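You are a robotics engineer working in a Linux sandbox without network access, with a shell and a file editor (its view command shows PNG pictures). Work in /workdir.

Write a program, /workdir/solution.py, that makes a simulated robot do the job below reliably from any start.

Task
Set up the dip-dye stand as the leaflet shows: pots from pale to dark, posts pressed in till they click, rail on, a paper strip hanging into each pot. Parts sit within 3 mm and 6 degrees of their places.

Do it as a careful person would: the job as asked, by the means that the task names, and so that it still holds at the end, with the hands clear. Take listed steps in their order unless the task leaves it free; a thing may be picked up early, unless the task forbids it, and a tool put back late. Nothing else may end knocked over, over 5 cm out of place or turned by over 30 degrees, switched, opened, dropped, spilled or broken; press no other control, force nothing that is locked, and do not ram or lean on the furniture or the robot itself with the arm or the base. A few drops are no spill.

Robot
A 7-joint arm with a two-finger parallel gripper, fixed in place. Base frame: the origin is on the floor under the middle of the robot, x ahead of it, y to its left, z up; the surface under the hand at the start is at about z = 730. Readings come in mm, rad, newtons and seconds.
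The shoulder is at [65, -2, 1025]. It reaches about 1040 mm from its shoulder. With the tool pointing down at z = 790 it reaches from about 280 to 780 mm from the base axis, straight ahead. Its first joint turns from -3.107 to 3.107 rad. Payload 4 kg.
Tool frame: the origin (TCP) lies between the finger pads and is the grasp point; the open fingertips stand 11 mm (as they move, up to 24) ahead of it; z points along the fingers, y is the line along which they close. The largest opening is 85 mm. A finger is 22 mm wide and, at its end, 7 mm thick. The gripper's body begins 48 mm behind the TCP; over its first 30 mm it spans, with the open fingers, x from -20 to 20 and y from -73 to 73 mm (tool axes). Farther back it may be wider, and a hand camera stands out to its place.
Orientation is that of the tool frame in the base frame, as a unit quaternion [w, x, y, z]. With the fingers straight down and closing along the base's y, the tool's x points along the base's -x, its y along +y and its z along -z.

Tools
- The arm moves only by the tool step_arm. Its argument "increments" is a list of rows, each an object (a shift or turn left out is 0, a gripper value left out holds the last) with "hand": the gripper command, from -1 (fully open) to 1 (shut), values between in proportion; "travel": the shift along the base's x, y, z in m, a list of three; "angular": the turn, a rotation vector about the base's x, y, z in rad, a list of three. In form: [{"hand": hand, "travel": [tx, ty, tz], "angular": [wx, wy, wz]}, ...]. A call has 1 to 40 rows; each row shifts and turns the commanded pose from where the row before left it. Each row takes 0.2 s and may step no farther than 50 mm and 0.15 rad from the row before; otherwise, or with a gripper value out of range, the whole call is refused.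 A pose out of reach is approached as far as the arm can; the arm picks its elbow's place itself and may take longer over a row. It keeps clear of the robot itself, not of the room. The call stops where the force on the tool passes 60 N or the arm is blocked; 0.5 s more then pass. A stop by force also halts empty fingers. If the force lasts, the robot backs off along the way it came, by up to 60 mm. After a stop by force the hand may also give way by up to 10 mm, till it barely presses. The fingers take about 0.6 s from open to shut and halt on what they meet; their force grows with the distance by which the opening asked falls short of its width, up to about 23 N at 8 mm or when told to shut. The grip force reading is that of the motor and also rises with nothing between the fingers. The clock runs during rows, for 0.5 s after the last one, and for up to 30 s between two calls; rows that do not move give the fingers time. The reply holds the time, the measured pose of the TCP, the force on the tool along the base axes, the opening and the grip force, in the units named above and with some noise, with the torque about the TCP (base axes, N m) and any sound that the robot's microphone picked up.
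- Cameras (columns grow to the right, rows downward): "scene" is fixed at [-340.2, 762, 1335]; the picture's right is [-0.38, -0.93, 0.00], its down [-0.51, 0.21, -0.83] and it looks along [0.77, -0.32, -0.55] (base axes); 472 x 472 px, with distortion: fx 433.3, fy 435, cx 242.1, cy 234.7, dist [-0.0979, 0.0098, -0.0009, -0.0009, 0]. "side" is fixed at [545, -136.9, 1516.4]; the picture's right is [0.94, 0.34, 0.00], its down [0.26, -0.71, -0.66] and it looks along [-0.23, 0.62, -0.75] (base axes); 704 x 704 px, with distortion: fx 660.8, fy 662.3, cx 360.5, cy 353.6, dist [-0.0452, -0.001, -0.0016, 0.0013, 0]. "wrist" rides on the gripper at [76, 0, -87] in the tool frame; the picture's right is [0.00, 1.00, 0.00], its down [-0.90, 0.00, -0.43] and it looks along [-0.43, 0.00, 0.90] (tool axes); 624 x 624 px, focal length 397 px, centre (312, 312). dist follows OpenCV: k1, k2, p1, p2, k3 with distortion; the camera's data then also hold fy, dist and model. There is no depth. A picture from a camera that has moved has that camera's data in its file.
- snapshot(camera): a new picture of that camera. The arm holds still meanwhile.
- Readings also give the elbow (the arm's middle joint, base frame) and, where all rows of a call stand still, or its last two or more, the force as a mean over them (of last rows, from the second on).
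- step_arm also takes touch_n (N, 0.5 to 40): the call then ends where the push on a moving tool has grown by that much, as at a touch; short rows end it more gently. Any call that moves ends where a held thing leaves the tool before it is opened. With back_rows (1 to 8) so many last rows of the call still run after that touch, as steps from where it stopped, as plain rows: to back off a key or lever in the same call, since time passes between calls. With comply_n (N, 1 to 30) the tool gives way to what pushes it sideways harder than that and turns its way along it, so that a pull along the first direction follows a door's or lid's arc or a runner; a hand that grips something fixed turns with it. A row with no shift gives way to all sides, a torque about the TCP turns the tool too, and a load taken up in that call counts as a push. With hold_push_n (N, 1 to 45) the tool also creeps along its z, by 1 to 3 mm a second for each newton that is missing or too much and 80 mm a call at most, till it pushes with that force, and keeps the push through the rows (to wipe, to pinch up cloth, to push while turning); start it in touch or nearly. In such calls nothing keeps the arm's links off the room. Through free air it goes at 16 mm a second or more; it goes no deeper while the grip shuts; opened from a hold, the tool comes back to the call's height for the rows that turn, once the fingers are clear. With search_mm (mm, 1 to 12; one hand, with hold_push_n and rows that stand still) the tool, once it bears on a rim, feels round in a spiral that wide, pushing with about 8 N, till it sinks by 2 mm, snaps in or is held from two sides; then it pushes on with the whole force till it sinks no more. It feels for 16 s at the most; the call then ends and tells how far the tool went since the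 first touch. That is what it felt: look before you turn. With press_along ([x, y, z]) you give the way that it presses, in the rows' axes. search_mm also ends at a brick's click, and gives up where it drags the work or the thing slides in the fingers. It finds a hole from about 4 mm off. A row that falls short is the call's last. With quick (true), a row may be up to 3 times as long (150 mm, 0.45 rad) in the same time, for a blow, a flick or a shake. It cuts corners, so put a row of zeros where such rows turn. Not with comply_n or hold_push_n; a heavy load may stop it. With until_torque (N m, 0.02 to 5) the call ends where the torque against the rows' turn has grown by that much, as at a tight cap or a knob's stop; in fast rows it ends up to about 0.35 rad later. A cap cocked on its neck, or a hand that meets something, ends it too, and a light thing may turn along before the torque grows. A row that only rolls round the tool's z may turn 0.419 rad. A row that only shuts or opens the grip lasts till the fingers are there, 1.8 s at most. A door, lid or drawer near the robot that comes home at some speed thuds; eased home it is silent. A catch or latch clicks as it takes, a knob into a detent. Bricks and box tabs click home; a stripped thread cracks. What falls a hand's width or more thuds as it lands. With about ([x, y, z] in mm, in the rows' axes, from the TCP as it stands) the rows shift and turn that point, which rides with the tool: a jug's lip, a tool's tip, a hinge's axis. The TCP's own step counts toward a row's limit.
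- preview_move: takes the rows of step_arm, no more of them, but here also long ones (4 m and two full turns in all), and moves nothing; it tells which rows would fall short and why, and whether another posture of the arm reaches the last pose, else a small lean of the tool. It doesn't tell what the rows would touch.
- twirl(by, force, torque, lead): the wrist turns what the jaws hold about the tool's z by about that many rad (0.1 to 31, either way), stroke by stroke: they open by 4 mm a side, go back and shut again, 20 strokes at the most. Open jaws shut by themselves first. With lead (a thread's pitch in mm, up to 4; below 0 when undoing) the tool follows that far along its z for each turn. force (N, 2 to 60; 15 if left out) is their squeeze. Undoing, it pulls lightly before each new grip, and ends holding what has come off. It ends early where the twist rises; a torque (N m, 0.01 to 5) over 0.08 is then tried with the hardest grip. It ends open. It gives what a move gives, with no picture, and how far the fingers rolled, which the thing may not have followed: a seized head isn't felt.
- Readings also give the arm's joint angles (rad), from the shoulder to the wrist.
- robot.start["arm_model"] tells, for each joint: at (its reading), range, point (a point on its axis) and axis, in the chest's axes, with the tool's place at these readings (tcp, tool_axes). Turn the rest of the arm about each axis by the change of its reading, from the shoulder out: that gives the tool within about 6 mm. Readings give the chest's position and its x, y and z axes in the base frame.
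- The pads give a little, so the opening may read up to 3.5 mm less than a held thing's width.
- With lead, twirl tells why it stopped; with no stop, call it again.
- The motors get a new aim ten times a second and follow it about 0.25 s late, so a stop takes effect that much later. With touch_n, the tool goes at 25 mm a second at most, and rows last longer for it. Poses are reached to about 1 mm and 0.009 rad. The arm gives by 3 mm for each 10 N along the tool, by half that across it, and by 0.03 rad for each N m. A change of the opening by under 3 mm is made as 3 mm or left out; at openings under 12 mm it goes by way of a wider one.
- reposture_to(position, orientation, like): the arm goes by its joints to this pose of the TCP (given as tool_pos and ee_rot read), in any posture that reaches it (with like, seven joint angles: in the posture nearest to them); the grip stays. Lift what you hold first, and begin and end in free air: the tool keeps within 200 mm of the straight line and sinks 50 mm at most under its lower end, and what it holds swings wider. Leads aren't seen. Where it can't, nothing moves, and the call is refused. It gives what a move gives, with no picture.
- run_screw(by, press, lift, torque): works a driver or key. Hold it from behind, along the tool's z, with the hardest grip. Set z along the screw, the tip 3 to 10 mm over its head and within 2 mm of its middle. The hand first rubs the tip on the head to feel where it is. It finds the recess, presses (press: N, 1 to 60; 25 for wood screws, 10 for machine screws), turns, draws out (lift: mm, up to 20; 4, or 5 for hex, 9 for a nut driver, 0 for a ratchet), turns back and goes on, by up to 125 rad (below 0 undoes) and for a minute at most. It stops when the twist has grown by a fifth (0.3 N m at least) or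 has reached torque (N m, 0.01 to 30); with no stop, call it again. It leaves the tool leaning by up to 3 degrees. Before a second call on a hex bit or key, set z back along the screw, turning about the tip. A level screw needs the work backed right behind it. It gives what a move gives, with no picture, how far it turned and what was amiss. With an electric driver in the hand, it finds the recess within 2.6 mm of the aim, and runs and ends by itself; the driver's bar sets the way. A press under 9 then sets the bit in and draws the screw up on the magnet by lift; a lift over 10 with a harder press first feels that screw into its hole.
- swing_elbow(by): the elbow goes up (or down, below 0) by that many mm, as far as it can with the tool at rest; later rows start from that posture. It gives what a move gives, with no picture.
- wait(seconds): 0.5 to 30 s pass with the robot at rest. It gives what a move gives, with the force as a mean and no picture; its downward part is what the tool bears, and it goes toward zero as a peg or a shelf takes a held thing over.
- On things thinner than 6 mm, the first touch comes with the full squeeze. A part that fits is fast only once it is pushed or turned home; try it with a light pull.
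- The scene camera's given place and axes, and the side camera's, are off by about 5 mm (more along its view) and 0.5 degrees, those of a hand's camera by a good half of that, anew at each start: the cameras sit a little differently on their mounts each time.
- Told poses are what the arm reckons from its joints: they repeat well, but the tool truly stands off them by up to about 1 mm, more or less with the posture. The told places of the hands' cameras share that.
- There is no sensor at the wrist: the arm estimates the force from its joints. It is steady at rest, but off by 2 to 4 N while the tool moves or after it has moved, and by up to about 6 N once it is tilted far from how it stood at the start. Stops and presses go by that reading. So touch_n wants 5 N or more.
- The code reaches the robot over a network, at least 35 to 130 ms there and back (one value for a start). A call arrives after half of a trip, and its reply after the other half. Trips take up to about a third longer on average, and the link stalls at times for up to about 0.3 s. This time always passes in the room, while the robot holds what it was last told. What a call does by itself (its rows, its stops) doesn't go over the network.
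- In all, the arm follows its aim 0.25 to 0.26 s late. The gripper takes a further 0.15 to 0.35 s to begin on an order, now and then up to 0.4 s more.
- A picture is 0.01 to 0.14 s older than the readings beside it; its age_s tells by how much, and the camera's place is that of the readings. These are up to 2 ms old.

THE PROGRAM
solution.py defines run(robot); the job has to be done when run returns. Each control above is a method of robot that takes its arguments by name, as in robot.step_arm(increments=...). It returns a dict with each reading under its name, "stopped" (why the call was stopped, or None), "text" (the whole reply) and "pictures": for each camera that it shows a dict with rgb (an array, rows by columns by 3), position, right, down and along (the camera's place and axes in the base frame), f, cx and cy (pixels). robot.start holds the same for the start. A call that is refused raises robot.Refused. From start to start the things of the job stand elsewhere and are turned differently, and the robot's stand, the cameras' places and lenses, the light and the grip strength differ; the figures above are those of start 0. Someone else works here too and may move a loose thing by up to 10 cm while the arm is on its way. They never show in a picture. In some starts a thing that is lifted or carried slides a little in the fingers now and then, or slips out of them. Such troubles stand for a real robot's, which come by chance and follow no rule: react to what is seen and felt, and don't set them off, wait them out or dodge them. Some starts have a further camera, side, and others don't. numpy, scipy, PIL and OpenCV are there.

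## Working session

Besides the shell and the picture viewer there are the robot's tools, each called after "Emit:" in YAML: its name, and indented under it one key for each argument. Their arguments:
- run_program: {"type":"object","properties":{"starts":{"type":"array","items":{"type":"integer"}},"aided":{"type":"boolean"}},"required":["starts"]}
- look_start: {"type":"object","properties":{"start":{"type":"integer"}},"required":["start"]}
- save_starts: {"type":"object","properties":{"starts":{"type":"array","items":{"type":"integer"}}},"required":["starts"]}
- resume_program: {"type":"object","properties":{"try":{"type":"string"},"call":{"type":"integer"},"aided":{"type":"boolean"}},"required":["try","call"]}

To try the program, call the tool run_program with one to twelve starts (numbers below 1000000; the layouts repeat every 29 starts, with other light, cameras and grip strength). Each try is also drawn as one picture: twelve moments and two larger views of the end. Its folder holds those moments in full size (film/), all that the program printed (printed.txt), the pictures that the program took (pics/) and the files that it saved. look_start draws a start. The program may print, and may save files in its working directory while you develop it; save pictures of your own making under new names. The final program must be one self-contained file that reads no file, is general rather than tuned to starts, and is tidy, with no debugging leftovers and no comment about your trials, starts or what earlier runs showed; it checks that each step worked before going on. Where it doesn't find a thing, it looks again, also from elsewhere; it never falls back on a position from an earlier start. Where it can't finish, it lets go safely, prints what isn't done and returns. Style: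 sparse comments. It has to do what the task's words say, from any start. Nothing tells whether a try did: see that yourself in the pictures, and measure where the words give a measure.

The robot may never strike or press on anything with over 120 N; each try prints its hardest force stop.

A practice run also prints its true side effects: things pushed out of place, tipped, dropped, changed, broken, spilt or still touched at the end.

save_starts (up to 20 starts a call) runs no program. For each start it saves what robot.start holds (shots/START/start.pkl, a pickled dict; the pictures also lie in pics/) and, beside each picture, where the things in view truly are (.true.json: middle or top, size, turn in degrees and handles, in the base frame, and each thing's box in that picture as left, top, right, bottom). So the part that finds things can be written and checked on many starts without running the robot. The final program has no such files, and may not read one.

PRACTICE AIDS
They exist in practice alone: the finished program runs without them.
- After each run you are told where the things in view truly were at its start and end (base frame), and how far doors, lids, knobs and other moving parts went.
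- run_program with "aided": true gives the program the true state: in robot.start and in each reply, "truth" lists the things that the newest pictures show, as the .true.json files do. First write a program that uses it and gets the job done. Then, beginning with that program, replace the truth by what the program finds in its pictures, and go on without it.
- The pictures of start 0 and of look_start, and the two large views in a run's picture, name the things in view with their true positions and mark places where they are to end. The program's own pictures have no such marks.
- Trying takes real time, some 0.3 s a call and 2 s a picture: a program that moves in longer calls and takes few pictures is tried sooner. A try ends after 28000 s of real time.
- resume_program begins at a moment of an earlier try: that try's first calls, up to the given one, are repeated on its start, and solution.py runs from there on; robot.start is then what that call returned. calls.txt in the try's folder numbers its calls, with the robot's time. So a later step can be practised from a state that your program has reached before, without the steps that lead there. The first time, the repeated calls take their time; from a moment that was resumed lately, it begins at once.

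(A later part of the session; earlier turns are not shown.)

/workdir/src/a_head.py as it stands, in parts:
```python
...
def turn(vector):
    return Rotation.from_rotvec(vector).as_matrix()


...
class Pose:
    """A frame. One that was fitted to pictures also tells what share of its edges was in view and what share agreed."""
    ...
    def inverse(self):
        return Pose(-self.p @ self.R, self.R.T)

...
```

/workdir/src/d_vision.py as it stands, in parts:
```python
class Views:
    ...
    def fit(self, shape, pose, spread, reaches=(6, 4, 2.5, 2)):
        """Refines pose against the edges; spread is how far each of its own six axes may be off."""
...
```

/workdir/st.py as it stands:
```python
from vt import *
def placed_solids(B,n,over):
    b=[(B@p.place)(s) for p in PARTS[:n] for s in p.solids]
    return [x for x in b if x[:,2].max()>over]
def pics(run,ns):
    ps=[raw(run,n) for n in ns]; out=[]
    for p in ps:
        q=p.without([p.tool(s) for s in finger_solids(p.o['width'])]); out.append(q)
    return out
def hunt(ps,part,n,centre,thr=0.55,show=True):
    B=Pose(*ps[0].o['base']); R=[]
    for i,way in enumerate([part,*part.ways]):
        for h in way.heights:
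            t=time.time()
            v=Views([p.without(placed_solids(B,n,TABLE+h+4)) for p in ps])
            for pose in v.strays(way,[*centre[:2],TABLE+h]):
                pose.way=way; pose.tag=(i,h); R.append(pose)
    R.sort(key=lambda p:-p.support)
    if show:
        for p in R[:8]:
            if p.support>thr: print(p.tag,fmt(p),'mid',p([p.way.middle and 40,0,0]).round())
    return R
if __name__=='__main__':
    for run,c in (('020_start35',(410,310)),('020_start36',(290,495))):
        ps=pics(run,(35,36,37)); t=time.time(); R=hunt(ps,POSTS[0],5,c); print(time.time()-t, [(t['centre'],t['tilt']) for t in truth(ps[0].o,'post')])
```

```bash
cd /workdir; cat > seeh.py <<'E'
XS,TRIG,MARG=eval(os.environ.get('PRM','2,0.85,0.06'))
def see(picture,part,expected):
    freedom = np.r_[XS, 0.5, 2, np.radians([0.5, 2, 0.3])]
    first = seen = picture.fit(part.held_edges, expected, freedom)
    if seen.support < TRIG:
        slides = [expected @ Pose(part.grip + [0, 0, z], turn([0, pitch, 0])) @ Pose(-part.grip)
                  for z in range(-24, 13, 3) for pitch in np.radians(range(-12, 13, 2))]
        def worth(fit):
            off=expected.inverse()@fit
            g=off(part.grip)-part.grip
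            return fit.support*min(fit.seen/first.seen,1)-MARG*min(np.hypot(g[2]/2,off.tilt/0.035),3)-0.01*g[0]**2
        seen = max([seen]+[picture.fit(part.held_edges, slide, freedom, (5, 3, 2)) for slide in slides], key=worth)
    return first,seen
E
export OMP_NUM_THREADS=1 OPENBLAS_NUM_THREADS=1; time PRM=2,0.9,0.06 python hsv.py Pot,Post,Strip,Rail
```

```text
Pot 274 sup [0.34 0.62 0.86 0.9 ] err med [ 0.1  -0.07  0.04] sd [0.54 0.46 0.44]
   013_start5 8 sup 0.86 0.89 true [-0.9 -1.  -4.5] 1.0 est [-0.2 -0.  -4.2] 0.3
   013_start5 23 sup 0.50 0.82 true [-2.1 -0.2 -2.8] 3.0 est [ 0.1  0.2 -1.5] 7.1
   014_start11 23 sup 0.46 0.94 true [ -0.9  -0.  -10.1] 0.0 est [ -0.6  -0.7 -10.8] 0.7
   014_start17 23 sup 0.39 0.98 true [ 0.6 -0.9 -4.5] 1.0 est [ 0.5  0.2 -4.2] 0.3
   014_start8 28 sup 0.85 0.86 true [-1.4  0.3 -3.8] 2.0 est [-0.5  0.1 -3.3] 2.4
   017_start20 8 sup 0.34 0.92 true [  0.7  -0.2 -20.4] 0.0 est [  0.3  -0.  -19.8] 0.2
   019_start35 18 sup 0.46 0.92 true [ -0.2  -0.2 -13.8] 6.0 est [  0.4  -0.2 -13.1] 6.0
   021_start39 54 sup 0.37 0.89 true [  0.5   0.8 -18.6] 2.0 est [ -0.1  -0.3 -19.1] 1.7
Post 91 sup [0.68 0.71 0.77 0.85] err med [-0.01 -0.15 -0.21] sd [0.56 0.48 0.56]
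   013_start5 39 sup 0.72 0.87 true [ 0.2 -0.2  1.2] 0.0 est [ 0.   0.2 -1.3] 0.2
   022_start57 47 sup 0.68 0.87 true [-0.1 -0.5 -0.6] 1.0 est [ 0.7 -0.2 -0.9] 0.9
   022_start61 54 sup 0.68 0.71 true [-0.2 -0.8 -1.4] 1.0 est [ 0.2 -0.3 -1.3] 0.9
Strip 193 sup [0.32 0.73 0.8  1.  ] err med [ 0.15 -0.21  0.58] sd [1.06 0.53 1.41]
   013_start3 58 sup 1.00 1.00 true [-0.5  0.8  0.8] 0.0 est [-0.5  0.3 -1. ] 0.3
   013_start5 59 sup 1.00 1.00 true [ 0.2 -0.5  1.2] 1.0 est [ 0.2  0.5 -0.3] 0.4
   013_start6 50 sup 0.76 1.00 true [ 0.8  0.8 -0.7] 1.0 est [-0.4 -0.4 -2.6] 0.8
   014_start10 65 sup 0.76 0.98 true [-0.   0.2 -1.4] 1.0 est [-0.9  0.4 -3.3] 0.3
   014_start11 54 sup 0.76 0.84 true [-1.2  0.3  0.2] 0.0 est [ 1.  -0.5  2.3] 1.7
   014_start11 58 sup 0.98 0.98 true [-0.5  1.4 -3.5] 0.0 est [ 1.   0.8 -0.1] 0.4
   014_start15 54 sup 0.76 1.00 true [0.4 0.8 0.2] 1.0 est [-1.   0.1 -2.1] 1.0
   014_start16 53 sup 0.76 0.96 true [ 0.5  0.4 -0.8] 1.0 est [-0.6 -0.  -2.7] 0.2
   014_start16 61 sup 0.76 1.00 true [0.2 0.1 0. ] 0.0 est [-1.7  0.2 -5. ] 0.6
   014_start16 69 sup 0.76 0.89 true [-0.4 -0.4 -1. ] 1.0 est [0.7 0.2 2.9] 0.5
   014_start18 51 sup 0.76 0.94 true [-0.7 -0.6 -1.7] 0.0 est [-9.   0.2  4.1] 11.9
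   014_start8 58 sup 1.00 1.00 true [ 0.2 -0.2  0.2] 0.0 est [-0.6 -0.2 -1.4] 0.3
   014_start9 55 sup 0.82 0.82 true [-0.1  0.4  1.4] 1.0 est [-0.6  0.6 -0.2] 0.2
   016_start23 54 sup 0.95 0.95 true [-1.   0.4 -3.2] 0.0 est [-0.1  0.2 -0.5] 0.4
   016_start27 65 sup 0.80 1.00 true [ 0.6 -0.6  0.4] 1.0 est [ 0.8 -1.   3. ] 0.9
   016_start27 74 sup 0.96 0.96 true [0.8 0.2 1.7] 0.0 est [ 0.7 -0.2  0.2] 0.6
   016_start29 71 sup 0.87 1.00 true [-1.5  0.5 -0. ] 0.0 est [-0.1  0.4  3.3] 0.2
   016_start31 58 sup 0.76 1.00 true [ 0.2 -0.7  1.3] 0.0 est [ 0.7 -0.7  3.9] 0.1
   016_start31 63 sup 0.76 0.96 true [ 0.7 -0.1  2.2] 0.0 est [ 1.2 -0.4  1.8] 2.2
   017_start20 70 sup 0.91 0.91 true [ 1.3  0.3 -5. ] 1.0 est [ 2.   0.3 -1.2] 0.5
   022_start52 135 sup 0.32 0.86 true [-5.4 -0.7 -0.6] 0.0 est [-2.4 -0.  -6.2] 5.0
   022_start52 174 sup 0.42 0.84 true [-6.1 -0.5 -0.5] 0.0 est [-2.7  0.3 -8.8] 4.7
   022_start52 200 sup 0.71 0.79 true [ 0.7 -0.5 -1.9] 1.0 est [-2.5 -0.9 -0.1] 2.6
   022_start52 241 sup 0.73 0.86 true [ 1.6  1.  -0. ] 0.0 est [-0.4 -0.4  0.4] 1.8
   022_start56 75 sup 0.81 0.98 true [ 3.5  0.9 -1. ] 2.0 est [ 3.2 -0.  -1. ] 3.1
   022_start60 115 sup 0.41 0.71 true [-1.7  0.5 11.1] 1.0 est [-1.  -0.3 12.7] 0.2
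   022_start62 75 sup 1.00 1.00 true [-0.2 -0.   1. ] 0.0 est [-0.6  0.6 -1.2] 0.6
   022_start62 102 sup 0.83 0.83 true [ 4.5  0.7 -1.2] 1.0 est [ 2.1  0.4 -0.5] 0.4
Rail 41 sup [0.56 0.59 0.68 0.78] err med [-0.07 -0.14  0.34] sd [0.58 0.39 0.7 ]
   013_start6 45 sup 0.68 0.68 true [ 1.  -1.  -1.4] 0.0 est [ 0.6 -0.3 -0. ] 0.6
   014_start17 45 sup 0.68 0.68 true [-0.3 -0.2 -0.1] 0.0 est [-0.4 -0.1  0.1] 0.8
   014_start18 46 sup 0.68 0.70 true [-0.5  0.3 -1.8] 0.0 est [-0.4  0.5 -0.3] 0.2
   016_start24 48 sup 0.60 0.65 true [ 0.   0.5 -1.3] 0.0 est [ 0.3 -0.  -0.1] 0.5
   016_start31 49 sup 0.56 0.69 true [-0.  -0.7 -1.6] 0.0 est [-1.1 -0.6 -1.8] 1.1
   021_start45 49 sup 0.63 0.65 true [-0.3 -0.1 -1.7] 0.0 est [-0.4 -0.1 -0.9] 0.2
real	4m0.751s
user	7m30.179s
sys	0m2.487s
```

```bash
cd /workdir && ls && wc -l src/* && cat build.sh && cat src/a_head.py src/b_arm.py
```

```text
build.sh
cal1.py
cols.py
cols2.py
cols3.py
dev.py
ed.py
errs.py
evh.py
hs.py
hs2.py
hsv.py
lib0.py
pics
rec.sh
runs
seeh.py
shots
show.py
show2.py
slides.py
solution.py
src
src_v1
st.py
start0
summ.sh
v1.py
v2.py
v3.py
v4.py
vt.py
  109 src/a_head.py
  132 src/b_arm.py
  186 src/c_shapes.py
  231 src/d_vision.py
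   33 src/dbg.py
  182 src/e_parts.py
  406 src/f_job.py
   25 src/g_dbg.py
   89 src/mech.py
 1393 total
#!/bin/bash
cd /workdir/src
if [ "$1" = final ]; then cat [a-f]_*.py | grep -v '#DBG$' > ../solution.py; else cat a_head.py dbg.py [b-g]_*.py > ../solution.py; fi
cd /tmp && python -c "import ast;ast.parse(open('/workdir/solution.py').read())" && wc -l /workdir/solution.py
"""Sets up the dip-dye stand: pots, posts, rail and strips, in the leaflet's order."""
import contextlib
import copy
import functools

import cv2
import numpy as np
from scipy import fft
from scipy.optimize import linear_sum_assignment
from scipy.spatial.transform import Rotation

UP = np.array([0.0, 0.0, 1.0])
TABLE = 730.0
BASE_TOP = TABLE + 26
PITCH = 56.0
POST_X = 162.0
CAMERA_AT = np.array([76.0, 0.0, -87.0])
CAMERA_AXIS = np.array([-0.43, 0.0, 0.903])
SHOULDER = np.array([60.0, 0.0, 1025.0])
HAND_LENGTH, ARM_LENGTH = 310.0, 712.0


class Trouble(Exception):
    """A step did not work."""


class BaseMoved(Trouble):
    pass


class Missing(Trouble):
    pass


def turn(vector):
    return Rotation.from_rotvec(vector).as_matrix()


def turn_of(matrix):
    return Rotation.from_matrix(matrix).as_rotvec()


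def wrap(angle, period=2 * np.pi):
    return (angle + period / 2) % period - period / 2


def azimuth(point):
    return np.arctan2(point[1] - SHOULDER[1], point[0] - SHOULDER[0])


def attitude(heading, lean):
    """Tool axes with the camera towards heading and the fingers leaning that way."""
    c, s = np.cos(lean), np.sin(lean)
    return turn(heading * UP) @ np.array([[c, 0, s], [0, -1, 0], [s, 0, -c]])


class Pose:
    """A frame. One that was fitted to pictures also tells what share of its edges was in view and what share agreed."""
    seen = support = 0.0
    colour = way = None

    def __init__(self, p, R=None):
        self.p = np.array(p, float)
        self.R = np.eye(3) if R is None else R

    @staticmethod
    def level(x, y, z, yaw=0.0):
        return Pose([x, y, z], turn(yaw * UP))

    def __call__(self, points):
        return np.asarray(points, float) @ self.R.T + self.p

    def __matmul__(self, other):
        return Pose(self(other.p), self.R @ other.R)

    def inverse(self):
        return Pose(-self.p @ self.R, self.R.T)

    def shifted(self, by):
        return Pose(self.p + by, self.R)

    def nudged(self, step):
        """Shifted by step[:3] and turned by step[3:], both in its own axes."""
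        return Pose(self(step[:3]), self.R @ turn(step[3:6]))

    def lifted(self, by):
        return self.shifted(by * UP)

    def turned(self, by):
        return Pose(self.p, self.R @ turn(by * UP))

    def unrolled(self):
        return Pose(self.p, turn(self.yaw * UP) @ turn([0, -np.arcsin(self.R[2, 0]), 0]))

    def settled(self):
        """Without a tilt that is too small to be real."""
        return Pose.level(*self.p, self.yaw) if self.tilt < 0.04 else self

    def apart(self, other):
        return np.linalg.norm((self.p - other.p)[:2])

    @property
    def yaw(self):
        return np.arctan2(self.R[1, 0], self.R[0, 0])

    @property
    def tilt(self):
        return np.arccos(np.clip(self.R[2, 2], -1, 1))



def hand_for(opening):
    return float(np.clip(1 - opening / 42.5, -1, 1))


def strain(tool, margin=12):
    """How much nearer to the robot (below 0: farther from it) this pose of the tool would have to lie."""
    wrist = tool.p - HAND_LENGTH * tool.R[:, 2] - SHOULDER
    out = np.hypot(wrist[0], wrist[1])
    nearest = np.interp(wrist[2], [-200, 100, 300, 420], [210, 260, 360, 380])
    return out - np.clip(out, nearest + margin, np.sqrt(ARM_LENGTH ** 2 - wrist[2] ** 2) - margin)


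def effort(tool, lift=0.0):
    """0 if the arm reaches this pose in comfort and can lift from it, else more."""
    twist = abs(wrap(heading_of(tool) - azimuth(tool.p)))
    return max(abs(strain(tool)), abs(strain(tool.lifted(lift)))) + 10 * max(twist - 2.4, 0)


def within_reach(tool):
    way = turn(azimuth(tool.p - HAND_LENGTH * tool.R[:, 2]) * UP)[:, 0]
    return tool.shifted(-max(strain(tool, 0), 0) * way)


def heading_of(tool):
    return np.arctan2(tool.R[0, 1], -tool.R[1, 1])


def path(stops, step, wrist):
    """Eased poses through the stops, turning the way that keeps the wrist, now at this angle, off its end."""
    poses = []
    for start, goal in zip(stops, stops[1:]):
        wrist -= wrap(azimuth(goal.p) - azimuth(start.p))
        spins = wrap(heading_of(goal) - heading_of(start)) + 2 * np.pi * np.arange(-1, 2)
        spin = spins[np.argmin(np.abs(wrist + spins) + 0.05 * np.abs(spins))]
        wrist += spin
        rest = turn_of(turn(-spin * UP) @ goal.R @ start.R.T)
        angle = abs(spin) + np.linalg.norm(rest)
        count = int(np.ceil(1.3 * max(np.linalg.norm(goal.p - start.p) / step, angle / (step * 0.003)))) or 1
        t = np.arange(1, count + 1) / count
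        poses += [Pose(start.p + s * (goal.p - start.p), turn(s * spin * UP) @ turn(s * rest) @ start.R)
                  for s in t - 0.3 * np.sin(2 * np.pi * t) / (2 * np.pi)]
    return poses


class Arm:
    def __init__(self, robot):
        self.robot = robot
        self.heard = ''
        self.read(robot.start)
        self.aim = self.tool

    def read(self, reply):
        w, x, y, z = reply['ee_rot']
        self.tool = Pose(reply['tool_pos'], Rotation.from_quat([x, y, z, w]).as_matrix())
        self.width, self.joints = reply['width'], reply['joint angles']
        self.heard += ' '.join(line for line in reply['text'].splitlines() if line.startswith('heard'))
        return reply

    def send(self, poses, opening=None, **options):
        """Runs one call and tells whether it ran to its end."""
        rows, last = [], self.aim
        for pose in poses:
            rows.append({'travel': ((pose.p - last.p) / 1000).tolist(), 'angular': turn_of(pose.R @ last.R.T).tolist()})
            if opening is not None:
                rows[-1]['hand'] = hand_for(opening)
            last = pose
        reply = self.read(self.robot.step_arm(increments=rows, **options))
        astray = np.linalg.norm(self.tool.p - last.p) > 2.5 or np.linalg.norm(turn_of(self.tool.R @ last.R.T)) > 0.012
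        self.aim = self.tool if reply['stopped'] or (astray and 'touch_n' not in options) else last
        log('  send', len(rows), options, opening, 'to', last.p.round(1), 'err', (self.tool.p - last.p).round(1), np.degrees(turn_of(self.tool.R @ last.R.T)).round(2), 'F', reply['ft_force'], 'w', self.width, 'q', np.round(reply['joint angles'], 1), 't', reply['clock'], extra(reply))  #DBG
        return not reply['stopped']

    def move(self, *goals, step=48.0, opening=None, **options):
        poses = path([self.aim, *goals], step, self.joints[6])
        return all(self.send(poses[i:i + 40], opening, **options) for i in range(0, len(poses), 40))

    def go(self, *goals, **options):
        for way in (goals, goals[-1:]):
            if not self.move(*way, **options):
                raise Trouble('the arm was stopped on its way')
            if np.linalg.norm(self.tool.p - goals[-1].p) < 3:
                return
        if np.linalg.norm(self.tool.p - goals[-1].p) > 10:
            raise Trouble('the arm fell short')

    def travel(self, goal, level, **options):
        """Up to level, across, and down to goal."""
        ends = [end.lifted(level - end.p[2]) for end in (self.aim, goal) if end.p[2] < level - 2]
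        self.go(*[within_reach(pose) for pose in ends + [goal]], **options)

    def approach(self, goal, step, spare=0.0):
        """Goes to goal by feel; a touch in the last spare millimetres is accepted."""
        if not self.move(goal, step=step, touch_n=8):
            if np.linalg.norm(self.tool.p - goal.p) > spare:
                raise Trouble('something is in the way')
            self.move(self.aim.lifted(2))

    def straighten(self):
        """Brings the elbow back up when it stands to one side, or a joint is turned the long way round."""
        if self.joints[1] < 0 or abs(self.joints[2]) > 1.6 or abs(self.joints[4]) > 2.2:
            way = azimuth(self.aim.p)
            rest = Pose(SHOULDER + turn(way * UP) @ [430, 0, 50], attitude(way, 0))
            self.move(within_reach(self.aim.lifted(max(rest.p[2] - self.aim.p[2], 0))))
            x, y, z, w = Rotation.from_matrix(rest.R).as_quat().tolist()
            with contextlib.suppress(self.robot.Refused):
                self.read(self.robot.reposture_to(position=rest.p.tolist(), orientation=[w, x, y, z], like=[float(way), 0.35, 0, 1.4, 0, 1.4, 0]))
                self.aim = self.tool
            log('  reposture', self.tool.p, np.round(self.joints, 1))  #DBG
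        elif abs(self.joints[2]) > 0.7:
            self.read(self.robot.swing_elbow(by=200))
            log('  swing', (self.tool.p - self.aim.p).round(1), np.round(self.joints, 1))  #DBG

    def sink(self, depth, force, gently=10.0):
        """Lowers the tool, the first stretch in short rows, and tells whether it touched something."""
        depths = [*np.arange(1.6, min(gently, depth), 1.6), *np.arange(gently + 2, depth, 4.0), depth]
        return not self.send([self.aim.lifted(-d) for d in depths], touch_n=force)

    def grope(self):
        """Feels round for the hole on whose rim the held part bears."""
        self.send([self.aim] * 3, hold_push_n=10, search_mm=2.5, press_along=[0, 0, -1])

    def steer(self, goal, point):
        """One step that brings a point of the tool to its height at goal, and most of the way over to it."""
        miss = (goal(point) - self.tool(point)) * [0.7, 0.7, 1]
        R = turn(0.6 * turn_of(goal.R @ self.tool.R.T)) @ self.aim.R
        self.send([Pose(self.aim(point) + miss - R @ point, R)])

    def fingers(self, opening):
        reply = self.read(self.robot.step_arm(increments=[{'hand': hand_for(opening)}]))
        log('  fingers', opening, 'w', self.width, reply['finger_force'], 'F', reply['ft_force'], self.tool.p, extra(reply))  #DBG
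```

```bash
cd /workdir && cat src/c_shapes.py src/d_vision.py
```

```text
# An edge is a row of: point, tangent, the way out of its face, and +1 or -1 if that face is the brighter or darker side.

def edge_rows(points, tangents, outs, shade):
    points = np.asarray(points, float)
    columns = [np.broadcast_to(c, points.shape) for c in (points, tangents, outs)]
    return np.column_stack(columns + [np.full(len(points), shade)])


def line(a, b, out, step, shade=0):
    a, b = np.array(a, float), np.array(b, float)
    length = np.linalg.norm(b - a)
    count = max(2, round(length / step))
    return edge_rows(a + np.outer((np.arange(count) + 0.5) / count, b - a), (b - a) / length, out, shade)


def circle(x, y, z, radius, count, shade=0, hole=False):
    a = np.arange(count) * 2 * np.pi / count
    radial = np.column_stack([np.cos(a), np.sin(a), 0 * a])
    return edge_rows([x, y, z] + radius * radial, np.cross(UP, radial), -radial if hole else radial, shade)


def rectangle(x, y, z, length, width, step, shade=0, hole=False, corner=1.0, end_step=None):
    a, b, way = length / 2, width / 2, -1 if hole else 1
    sides = []
    for s in (-1, 1):
        sides.append(line([x - a + corner, y + s * b, z], [x + a - corner, y + s * b, z], [0, s * way, 0], step, shade))
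        sides.append(line([x + s * a, y - b + corner, z], [x + s * a, y + b - corner, z], [s * way, 0, 0], end_step or step, shade))
    return np.vstack(sides)


def block(x, y, z):
    return np.array([[a, b, c] for a in x for b in y for c in z], float)


def cylinder(radius, low, high):
    return np.vstack([circle(0, 0, z, radius, 16)[:, :3] for z in (low, high)])


SEATS = PITCH * np.arange(-2, 3)
SWATCH_Y = -36.7
BASE_EDGES = np.vstack(
    [rectangle(0, 0, 0, 360, 96, 6, 1, end_step=3), rectangle(0, SWATCH_Y, 0, 350.4, 17.8, 8, -1, end_step=3)]
    + [circle(x, 0, 0, 22.9, 28, 1, hole=True) for x in SEATS]
    + [circle(x, 0, 0, 6.4, 16, 1, hole=True) for x in (-POST_X, POST_X)]
    + [circle(x + s * 13.7, SWATCH_Y, 0, 6.3, 12, 1)[[0, 1, 11] if s > 0 else [5, 6, 7]] for x in SEATS[:4] for s in (-1, 1)])
RAIL_EDGES = np.vstack(
    [rectangle(0, 0, 0, 352, 28, 5, end_step=3)]
    + [rectangle(x, 0, 0, 23, 5, 3, hole=True, end_step=1) for x in SEATS]
    + [circle(x, 0, 0, 4.8, 12, hole=True) for x in (-POST_X, POST_X)])
POT_EDGES = np.vstack([circle(0, 0, -1.3, 22.9, 48), circle(0, 0, 0, 16.9, 48, hole=True)])
HOLDER_EDGES = np.vstack([rectangle(0, 0, 6, 160, 230, 7), rectangle(-48, 0, 24, 40, 120, 4), rectangle(45, 0, 100, 44, 220, 4)])
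TRAY_EDGES = rectangle(0, 0, 12, 187, 227, 5, corner=10)
CLIP_EDGES = rectangle(0, 0, -0.5, 12.2, 27.0, 1, corner=2.0, end_step=1.5)

# The origins: base, rail, pot and clip at the middle of their tops, a post at its shoulder, holder and tray at their feet.
POT_HEIGHT, SEAT_DEPTH = 56.0, 10.0
POST_BODY, PEG, PIN = 86.0, 12.0, 18.0
RAIL_HEIGHT, CLIP_HEIGHT, STRIP_LENGTH = 12.0, 20.0, 108.0
TRAY_FLOOR, RAIL_TOP = 4.0, BASE_TOP + POST_BODY + RAIL_HEIGHT
# The middle of the top and the half sides of what the hand must keep clear of: base, leaflet and table; the holder's pieces.
BASE_BLOCKS = [((0, 0, 0), (180, 48)), ((0, 400, 240), (260, 150)), ((0, 0, -34), (2000, 2000))]
HOLDER_BLOCKS = [((0, 0, 6), (80, 115)), ((-48, 0, 24), (20, 60)), ((45, 0, 100), (22, 110)), ((45, 0, 120), (14, 90))]
POT_SOLID = cylinder(24, -POT_HEIGHT, 0)
POST_SOLID = np.vstack([cylinder(10, -POST_BODY, 0), cylinder(5, 0, PIN)])
RAIL_SOLID = block((-177, 177), (-15, 15), (-RAIL_HEIGHT, 0))
CLIP_SOLID = block((-8, 8), (-15.5, 15.5), (-CLIP_HEIGHT, 0))
BLADE_SOLID = block((-2, 2), (-11, 11), (-STRIP_LENGTH, -CLIP_HEIGHT))


def mirrored(z, corners, step, shade=0):
    """A shape that is the same on both sides of the x axis, from the corners (x, y) of one side in rising x."""
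    edges = []
    for (x0, y0), (x1, y1) in zip(corners, corners[1:]):
        out = np.array([y0 - y1, x1 - x0, 0]) / np.hypot(x1 - x0, y1 - y0)
        edges += [line([x0, s * y0, z], [x1, s * y1, z], out * [1, s, 1], step, shade) for s in (-1, 1)]
    return np.vstack(edges)


# A lying part keeps its origin, with x towards its foot.
FOOT_FIRST = Pose([0, 0, 0], turn([0, -np.pi / 2, 0]))
FLAT_STRIP_EDGES = np.vstack([mirrored(4, [(0, 0), (0, 12), (1.5, 13.5), (19, 13.5)], 2),
                              mirrored(1, [(23, 10.5), (102, 10.5), (108.3, 5.5), (108.3, 0)], 3, 1), mirrored(6, [(19.6, 8), (19.6, 0)], 2, -1)])
EDGEWISE_STRIP_EDGES = np.vstack([rectangle(10, 0, 13, 20, 12, 1.5), mirrored(10, [(24, 1.5), (98, 1.5)], 3, 1)])


def ended(edges, half, low, high):
    """These edges, with crosswise ones that speak against sides which run on beyond low and high."""
    xs = np.r_[np.arange(low - 4, low - 44, -3.5), np.arange(high + 4, high + 44, 3.5)]
    return np.vstack([edges, edge_rows(block(xs, (-half, half), (0,)), [0, 1, 0], [1, 0, 0], 0)])


def flanks(eye, radius, low, high, step):
    """The two lines that bound an upright cylinder as seen from eye."""
    far = np.hypot(eye[0], eye[1])
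    if far < radius + 5:
        return np.zeros((0, 10))
    front = np.array([eye[0], eye[1], 0]) / far
    outs = [front * radius / far + s * np.cross(UP, front) * np.sqrt(1 - (radius / far) ** 2) for s in (-1, 1)]
    return np.vstack([line(radius * out + low * UP, radius * out + high * UP, out, step) for out in outs])


def near_arc(eye, radius, z, count):
    rim = circle(0, 0, z, radius, count)
    return rim[rim[:, 6:9] @ eye > radius + 5]


def post_edges(eye):
    shoulder = circle(0, 0, 0, 9, 28)
    shoulder = shoulder[shoulder[:, 6:9] @ eye > -0.6 * np.hypot(eye[0], eye[1])]
    return np.vstack([shoulder, circle(0, 0, PIN, 2.2, 12), near_arc(eye, 9, 0.7 - POST_BODY, 56),
                      flanks(eye, 9, -POST_BODY, -30, 4), flanks(eye, 4, 2, PIN - 5, 3)])


def lying_post_edges(eye):
    eye = FOOT_FIRST.inverse()(eye)
    edges = [flanks(eye, 9, 1 - POST_BODY, -1, 3.5), flanks(eye, 4, 2, PIN - 5, 2), flanks(eye, 6, 2 - POST_BODY - PEG, -POST_BODY - 3, 2)]
    for radius, z, end in ((2.2, PIN, 1), (8.8, 0, 1), (8.8, -POST_BODY, -1), (5.3, -POST_BODY - PEG, -1)):
        rim = circle(0, 0, z, radius, 16)
        rim = rim[(rim[:, 6:9] @ eye > 0) != (end * (eye[2] - z) > 0)]
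        rim[:, 6:9] += end * UP
        edges.append(rim)
    edges = np.vstack(edges)
    return np.column_stack([FOOT_FIRST(edges[:, i:i + 3]) for i in (0, 3, 6)] + [edges[:, 9]])


def held_pot_edges(eye):
    """A pot's rim, with what shows of the dye's edge inside it."""
    dye = circle(0, 0, -15.6, 13.8, 48, hole=True)
    at_rim = dye[:, :2] + (eye[:2] - dye[:, :2]) * 15.6 / (eye[2] + 15.6)
    return np.vstack([POT_EDGES, dye[np.linalg.norm(at_rim, axis=1) < 14.5]])


def clip_edges(eye):
    """A clip's top, with the foot of the side that faces the eye."""
    side = np.sign(eye[0])
    foot = line([side * 5.7, -11, -CLIP_HEIGHT], [side * 5.7, 11, -CLIP_HEIGHT], [side, 0, 0], 3)
    return np.vstack([CLIP_EDGES, foot]) if abs(eye[0]) > 25 else CLIP_EDGES


def held_strip_edges(eye):
    """The clip's rear edge and what shows of the paper under it."""
    shown = max(-CLIP_HEIGHT - 6.5 * (eye[2] + CLIP_HEIGHT) / max(eye[0] - 6.5, 1) - 5, -90)
    return np.vstack([line([-6, -11, -0.7], [-6, 11, -0.7], [-1, 0, 0], 2),
                      line([5.6, -7, -CLIP_HEIGHT], [5.6, 7, -CLIP_HEIGHT], [0, 0, -1], 2, -1),
                      line([1, -4, -STRIP_LENGTH], [1, 4, -STRIP_LENGTH], [0, 0, -1], 0.7)]
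                     + [line([0.5, s * 10.2, -98], [0.5, s * 10.2, shown], [0, s, 0], 4) for s in (-1, 1)])


def fingertip(opening):
    """How far the fingertips stand ahead of the TCP."""
    return np.sqrt(57 ** 2 - (opening / 2 - 5) ** 2) - 32.5


def finger_solids(opening):
    tip, half = fingertip(opening), opening / 2
    solids = []
    for s in (-1, 1):
        solids.append(block((-12, 12), (s * half, s * (half + 9)), (tip - 38, tip + 1)))
        solids.append(block((-14, 14), (s * (half + 1), s * (half + 18)), (tip - 45, tip - 15)))
        solids.append(np.vstack([block((-19, 19), (s * (half + 2), s * (half + 45)), (tip - 44,)), block((-19, 19), (s * 8, s * 73), (-60,))]))
    return solids + [block((-30, 19), (-45, 45), (-60, -54))]



def hand_points(opening):
    """Points all through the fingers, the gripper, its camera and the wrist."""
    def filled(*spans):
        return block(*[np.linspace(low, high, int(np.ceil((high - low) / 9)) + 1) for low, high in spans])

    tip, half = fingertip(opening), opening / 2
    side = np.vstack([filled((-11, 11), (half, half + 7), (tip - 38, tip)), filled((-13, 13), (half, half + 16), (tip - 45, tip - 20)),
                      filled((-19, 19), (half, half + 42), (-48, tip - 46))])
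    return np.vstack([side, side * [1, -1, 1], filled((-20, 20), (-66, 66), (-78, -48)), filled((50, 100), (-24, 24), (-125, -75))]
                     + [circle(0, 0, z, 38 if z > -150 else 48, 24)[:, :3] for z in range(-80, -320, -10)])


def clearance(points, obstacles):
    """How far the points keep from obstacles, each a rounded block (pose of its top, half sides, radius) down to the table."""
    room = np.inf
    for top, half, radius in obstacles:
        local = top.inverse()(points)
        beyond = np.abs(local[:, :2]) - half
        aside = np.linalg.norm(np.maximum(beyond, 0), axis=1) + np.minimum(beyond.max(1), 0) - radius
        room = min(room, np.maximum(aside, local[:, 2]).min())
    return room

class Views:
    """Pictures of one scene, searched and fitted together."""

    def __init__(self, pictures):
        self.pictures = pictures

    def search(self, edges, centre, radius, yaws=(0.0,), cell=2.0, count=1):
        """The level poses within radius of centre at which the picture best shows these edges."""
        size = int(np.linalg.norm(edges[:, :2], axis=1).max() / cell) + 2
        n = fft.next_fast_len(2 * (int(radius / cell) + size) + 1)
        offsets = (np.arange(n) - n // 2) * cell
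        xs, ys = centre[0] + offsets, centre[1] + offsets
        layers = np.round(edges[:, 2] / 4) * 4
        fields = {z: fft.fft2(np.mean([picture.edge_field(xs, ys, centre[2] + edges[layers == z, 2].mean())
                                       for picture in self.pictures], axis=0)) for z in set(layers)}
        best, best_yaw = np.zeros((n, n)), np.zeros((n, n))
        for yaw in yaws:
            spin, total = turn(yaw * UP), 0
            for z, field in fields.items():
                part = edges[layers == z]
                cells = np.round(part[:, :3] @ spin.T / cell).astype(int) % n
                outs = part[:, 6:9] @ spin.T
                stamp = np.zeros((n, n), np.complex64)
                np.add.at(stamp, (cells[:, 1], cells[:, 0]), (outs[:, 0] + 1j * outs[:, 1]) ** 2)
                total = total + field * fft.fft2(stamp).conj()
            score = fft.ifft2(total).real / len(edges)
            best_yaw[score > best] = yaw
            best = np.maximum(best, score)
        best[np.hypot(offsets[None], offsets[:, None]) > radius] = 0
        found = []
        for _ in range(count):
            i, j = np.unravel_index(best.argmax(), best.shape)
            if best[i, j] < 0.1:
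                break
            found.append((best[i, j], Pose.level(xs[j], ys[i], centre[2], best_yaw[i, j])))
            best[np.hypot(xs[None] - xs[j], ys[:, None] - ys[i]) < 20] = 0
        return found

    def fit(self, shape, pose, spread, reaches=(6, 4, 2.5, 2)):
        """Refines pose against the edges; spread is how far each of its own six axes may be off."""
        step, stiffness = np.zeros(6), np.diag(1 / np.square(spread))
        for reach in reaches:
            now = pose.nudged(step)
            edges = [shape(now.inverse()(picture.camera.p)) if callable(shape) else shape for picture in self.pictures]
            measured = [picture.measure(own, now, reach) for picture, own in zip(self.pictures, edges)]
            points, misfit, slope = map(np.concatenate, zip(*measured))
            ok = np.isfinite(misfit)
            rows = levers(points[ok], slope[ok], now)
            change = robust_solve(rows, misfit[ok], reach, stiffness, step)
            step = step + change
        result = pose.nudged(step)
        close = np.abs(misfit[ok] - rows @ change) < np.hypot(0.8, 0.35 * np.linalg.norm(slope[ok], axis=1))
        result.seen = len(misfit) / sum(map(len, edges))
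        result.support = close.sum() / max(len(misfit), 12)
        return result

    def best(self, edges, poses):
        points = np.array([pose(edges[:, :3]) for pose in poses])
        tangents = np.array([edges[:, 3:6] @ pose.R.T for pose in poses])
        return poses[np.argmax(sum(picture.agreement(points, tangents) for picture in self.pictures))]

    def strays(self, thing, centre):
        """Poses of the thing in space: what looks like it in one picture, at the depth and slope that suit all."""
        middle = np.array([thing.middle, 0, 0])
        edges = thing.outline - np.r_[middle, np.zeros(7)]
        for picture in self.pictures:
            eye = picture.camera.p
            for _, flat in picture.search(edges, centre, 170, thing.yaws, count=6):
                ray = flat.p - eye
                side = np.cross(ray, flat.R[:, 0])
                slopes = [turn(slope * side / np.linalg.norm(side)) @ flat.R for slope in thing.slopes]
                pose = self.best(edges, [Pose(flat.p + ray * dz / ray[2], R) for dz in range(-24, 40, 4) for R in slopes])
                if thing.middle:
                    pose = self.best(edges, [pose.turned(flip).shifted(shift * pose.R[:, 0]) for flip in (0, np.pi) for shift in range(-24, 25, 2)])
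                yield self.fit(thing.edges, (pose @ Pose(-middle)).unrolled(), thing.freedom)

    def locate(self, edges, centre, radius):
        """The pose of a large thing on the table near centre, or None."""
        for _, guess in self.search(edges, [*centre[:2], TABLE], radius, np.radians(np.arange(0, 360, 3)), 3.0, 3):
            pose = self.fit(edges, guess, spread(4, 0.5, 0.05, 2))
            log('   locate', round(_, 2), fmt(pose))  #DBG
            if pose.support > 0.55:
                return pose
        return None


class Picture(Views):
    def __init__(self, data, mount=(0,) * 6, hidden=()):
        axes = np.column_stack([data['right'], data['down'], data['along']])
        self.told = Pose(data['position'], Rotation.from_matrix(axes).as_matrix())
        self.camera = self.told.nudged(np.array(mount, float))
        self.focal = np.array([data['f'], data.get('fy', data['f'])])
        self.centre = np.array([data['cx'], data['cy']]) - 0.5
        self.lens = data.get('dist', np.zeros(5))
        self.rgb = cv2.GaussianBlur(np.asarray(data['rgb'], np.float32), (0, 0), 0.7)
        self.clear = np.zeros(self.rgb.shape[:2], np.uint8)
        self.clear[4:-4, 4:-4] = 1
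        self.clear = self.without(hidden).clear

    @property
    def pictures(self):
        return [self]

    def without(self, solids):
        """A copy in which what lies behind these convex solids is masked."""
        other = copy.copy(self)
        other.clear = self.clear.copy()
        vars(other).pop('field', None)
        for solid in solids:
            cv2.fillConvexPoly(other.clear, cv2.convexHull(self.project(solid).round().astype(np.int32)), 0)
        return other

    def project(self, points):
        local = self.camera.inverse()(points)
        flat = np.clip(local[..., :2] / np.maximum(local[..., 2:], 1.0), -4, 4)
        if np.any(self.lens):
            k1, k2, p1, p2, k3 = self.lens
            x, y = flat[..., 0], flat[..., 1]
            r2 = np.minimum(x * x + y * y, 1.0)
            gain = 1 + r2 * (k1 + r2 * (k2 + r2 * k3))
            flat = np.stack([x * gain + 2 * p1 * x * y + p2 * (r2 + 2 * x * x),
                             y * gain + p1 * (r2 + 2 * y * y) + 2 * p2 * x * y], -1)
        return flat * self.focal + self.centre

    def sample(self, pixels):
        """Colours at a 2D array of pixels, and which of them are in plain view."""
        pixels = pixels.astype(np.float32)
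        return (cv2.remap(self.rgb, pixels, None, cv2.INTER_LINEAR, borderMode=cv2.BORDER_REPLICATE),
                cv2.remap(self.clear, pixels, None, cv2.INTER_NEAREST) > 0)

    def colour(self, points):
        rgb, seen = self.sample(self.project(points)[None])
        return np.median(rgb[seen], axis=0) + 1 if seen.mean() > 0.3 else None

    def shows(self, points):
        return self.sample(self.project(points)[None])[1].mean()

    def edge_field(self, xs, ys, z):
        """The edges as they would lie on a level plane."""
        fine = [np.repeat(v, 2) + np.tile([-0.25, 0.25], len(v)) * (v[1] - v[0]) for v in (xs, ys)]
        grid = np.stack(np.broadcast_arrays(fine[0][None], fine[1][:, None], z), -1)
        rgb, seen = self.sample(self.project(grid))
        return edge_directions(rgb, seen, 1.0, (len(xs), len(ys)))

    def field(self):
        directions = edge_directions(self.rgb, self.clear, 1.5, self.clear.shape[::-1])
        return np.dstack([directions.real, directions.imag])

    def agreement(self, points, tangents):
        """For each row of points, how well the picture's edges run along the tangents there."""
        pixels = self.project(points)
        along = (self.project(points + tangents) - pixels) @ [1, 1j]
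        found = cv2.remap(self.field, pixels.astype(np.float32), None, cv2.INTER_LINEAR) @ [1, 1j]
        return -(found * np.exp(-2j * np.angle(along))).real.mean(1)

    def measure(self, edges, pose, reach):
        """For each edge in view: its point, its misfit in pixels (nan if unseen) and that misfit's slope in space."""
        points = pose(edges[:, :3])
        pixels = self.project(points)
        normal = (self.project(points + 0.1 * edges[:, 3:6] @ pose.R.T) - pixels)[:, ::-1] * [1, -1]
        normal /= np.linalg.norm(normal, axis=1, keepdims=True) + 1e-12
        outward = self.project(points + 0.1 * edges[:, 6:9] @ pose.R.T) - pixels
        normal *= np.where((normal * outward).sum(1) < 0, -1, 1)[:, None]
        ticks = np.arange(-reach - 1.5, reach + 1.6, 0.5)
        rgb, seen = self.sample(pixels[:, None] + ticks[:, None] * normal[:, None])
        middle = len(ticks) // 2
        keep = seen[:, middle - 3:middle + 4].all(1)
        change = (rgb[:, 3:] - rgb[:, :-3]) / (np.sqrt(rgb[:, 3:] + rgb[:, :-3] + 20) / 16)
        strength = np.linalg.norm(change, axis=2) * (edges[:, 9:] * change.sum(2) <= 0) * seen[:, 3:] * seen[:, :-3]
        left, peak, right = strength[:, :-2], strength[:, 1:-1], strength[:, 2:]
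        at = ticks[1:-4] + 0.75
        worth = np.where((peak > left) & (peak >= right) & (peak > 7), np.sqrt(peak), 0) * np.exp(-0.5 * (at / reach) ** 2)
        pick = np.arange(len(edges)), worth.argmax(1)
        bend = np.minimum(left[pick] - 2 * peak[pick] + right[pick], -1e-6)
        misfit = np.where(worth[pick] > 0, at[pick[1]] + 0.25 * (left[pick] - right[pick]) / bend, np.nan)
        local = self.camera.inverse()(points)
        slope = np.column_stack([normal, -(normal * local[:, :2]).sum(1) / local[:, 2]]) * self.focal[0] / local[:, 2:]
        return points[keep], misfit[keep], slope[keep] @ self.camera.R.T


def edge_directions(rgb, seen, blur, size):
    """A picture's edges as complex numbers of twice their direction."""
    tone = np.log(rgb + 25)
    gx, gy = cv2.Sobel(tone, -1, 1, 0), cv2.Sobel(tone, -1, 0, 1)
    tensor = np.dstack([(gx * gx - gy * gy).sum(2), 2 * (gx * gy).sum(2), (gx * gx + gy * gy).sum(2)])
    tensor *= cv2.erode(seen.astype(np.uint8), np.ones((3, 3)))[..., None]
    tensor = cv2.resize(cv2.GaussianBlur(tensor, (0, 0), blur), size, interpolation=cv2.INTER_AREA)
    return (tensor[..., 0] + 1j * tensor[..., 1]) / (tensor[..., 2] + 0.12)


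def levers(points, slope, pose):
    local, slope = pose.inverse()(points), slope @ pose.R
    return np.hstack([slope, np.cross(local, slope)])


def robust_solve(rows, misfit, reach, stiffness, so_far):
    change = np.zeros(len(so_far))
    for scale in np.array([0.8, 0.5, 0.35, 0.25, 0.25, 0.25]) * reach:
        weighted = rows.T / (1 + ((misfit - rows @ change) / scale) ** 2) ** 2 / (1 + scale ** 2)
        change = np.linalg.solve(weighted @ rows + stiffness, weighted @ misfit - stiffness @ so_far)
    return change


def spread(shift, height, tilt, yaw):
    return np.array([shift, shift, height, *np.radians([tilt, tilt, yaw])])


def calibrate(pictures, base):
    """The hand camera's error of mounting, the base's pose and the worst view's support, from views of the base."""
    sigma = np.r_[4, 4, 8, [0.01] * 3, spread(20, 0.3, 0.02, 5), [0.25] * 3 * len(pictures)]
    stiffness, state = np.diag(10 / sigma ** 2), np.zeros(len(sigma))
    for reach in (12, 8, 5, 3, 2, 2):
        rows, misfits, support = [], [], []
        for i, picture in enumerate(pictures):
            own = slice(12 + 3 * i, 15 + 3 * i)
            picture.camera = picture.told.nudged(state[:6])
            pose = base.nudged(state[6:12]).shifted(state[own])
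            points, misfit, slope = picture.measure(BASE_EDGES, pose, reach)
            support.append((np.abs(misfit) < 1).sum() / max(len(misfit), 50))
            ok = np.isfinite(misfit)
            part = np.zeros((ok.sum(), len(state)))
            part[:, :6] = -levers(points[ok], slope[ok], picture.camera)
            part[:, 6:12] = levers(points[ok], slope[ok], pose)
            part[:, own] = slope[ok]
            rows.append(part)
            misfits.append(misfit[ok])
        state += robust_solve(np.vstack(rows), np.concatenate(misfits), reach, stiffness, state)
    return state[:6], base.nudged(state[6:12]), min(support)
```

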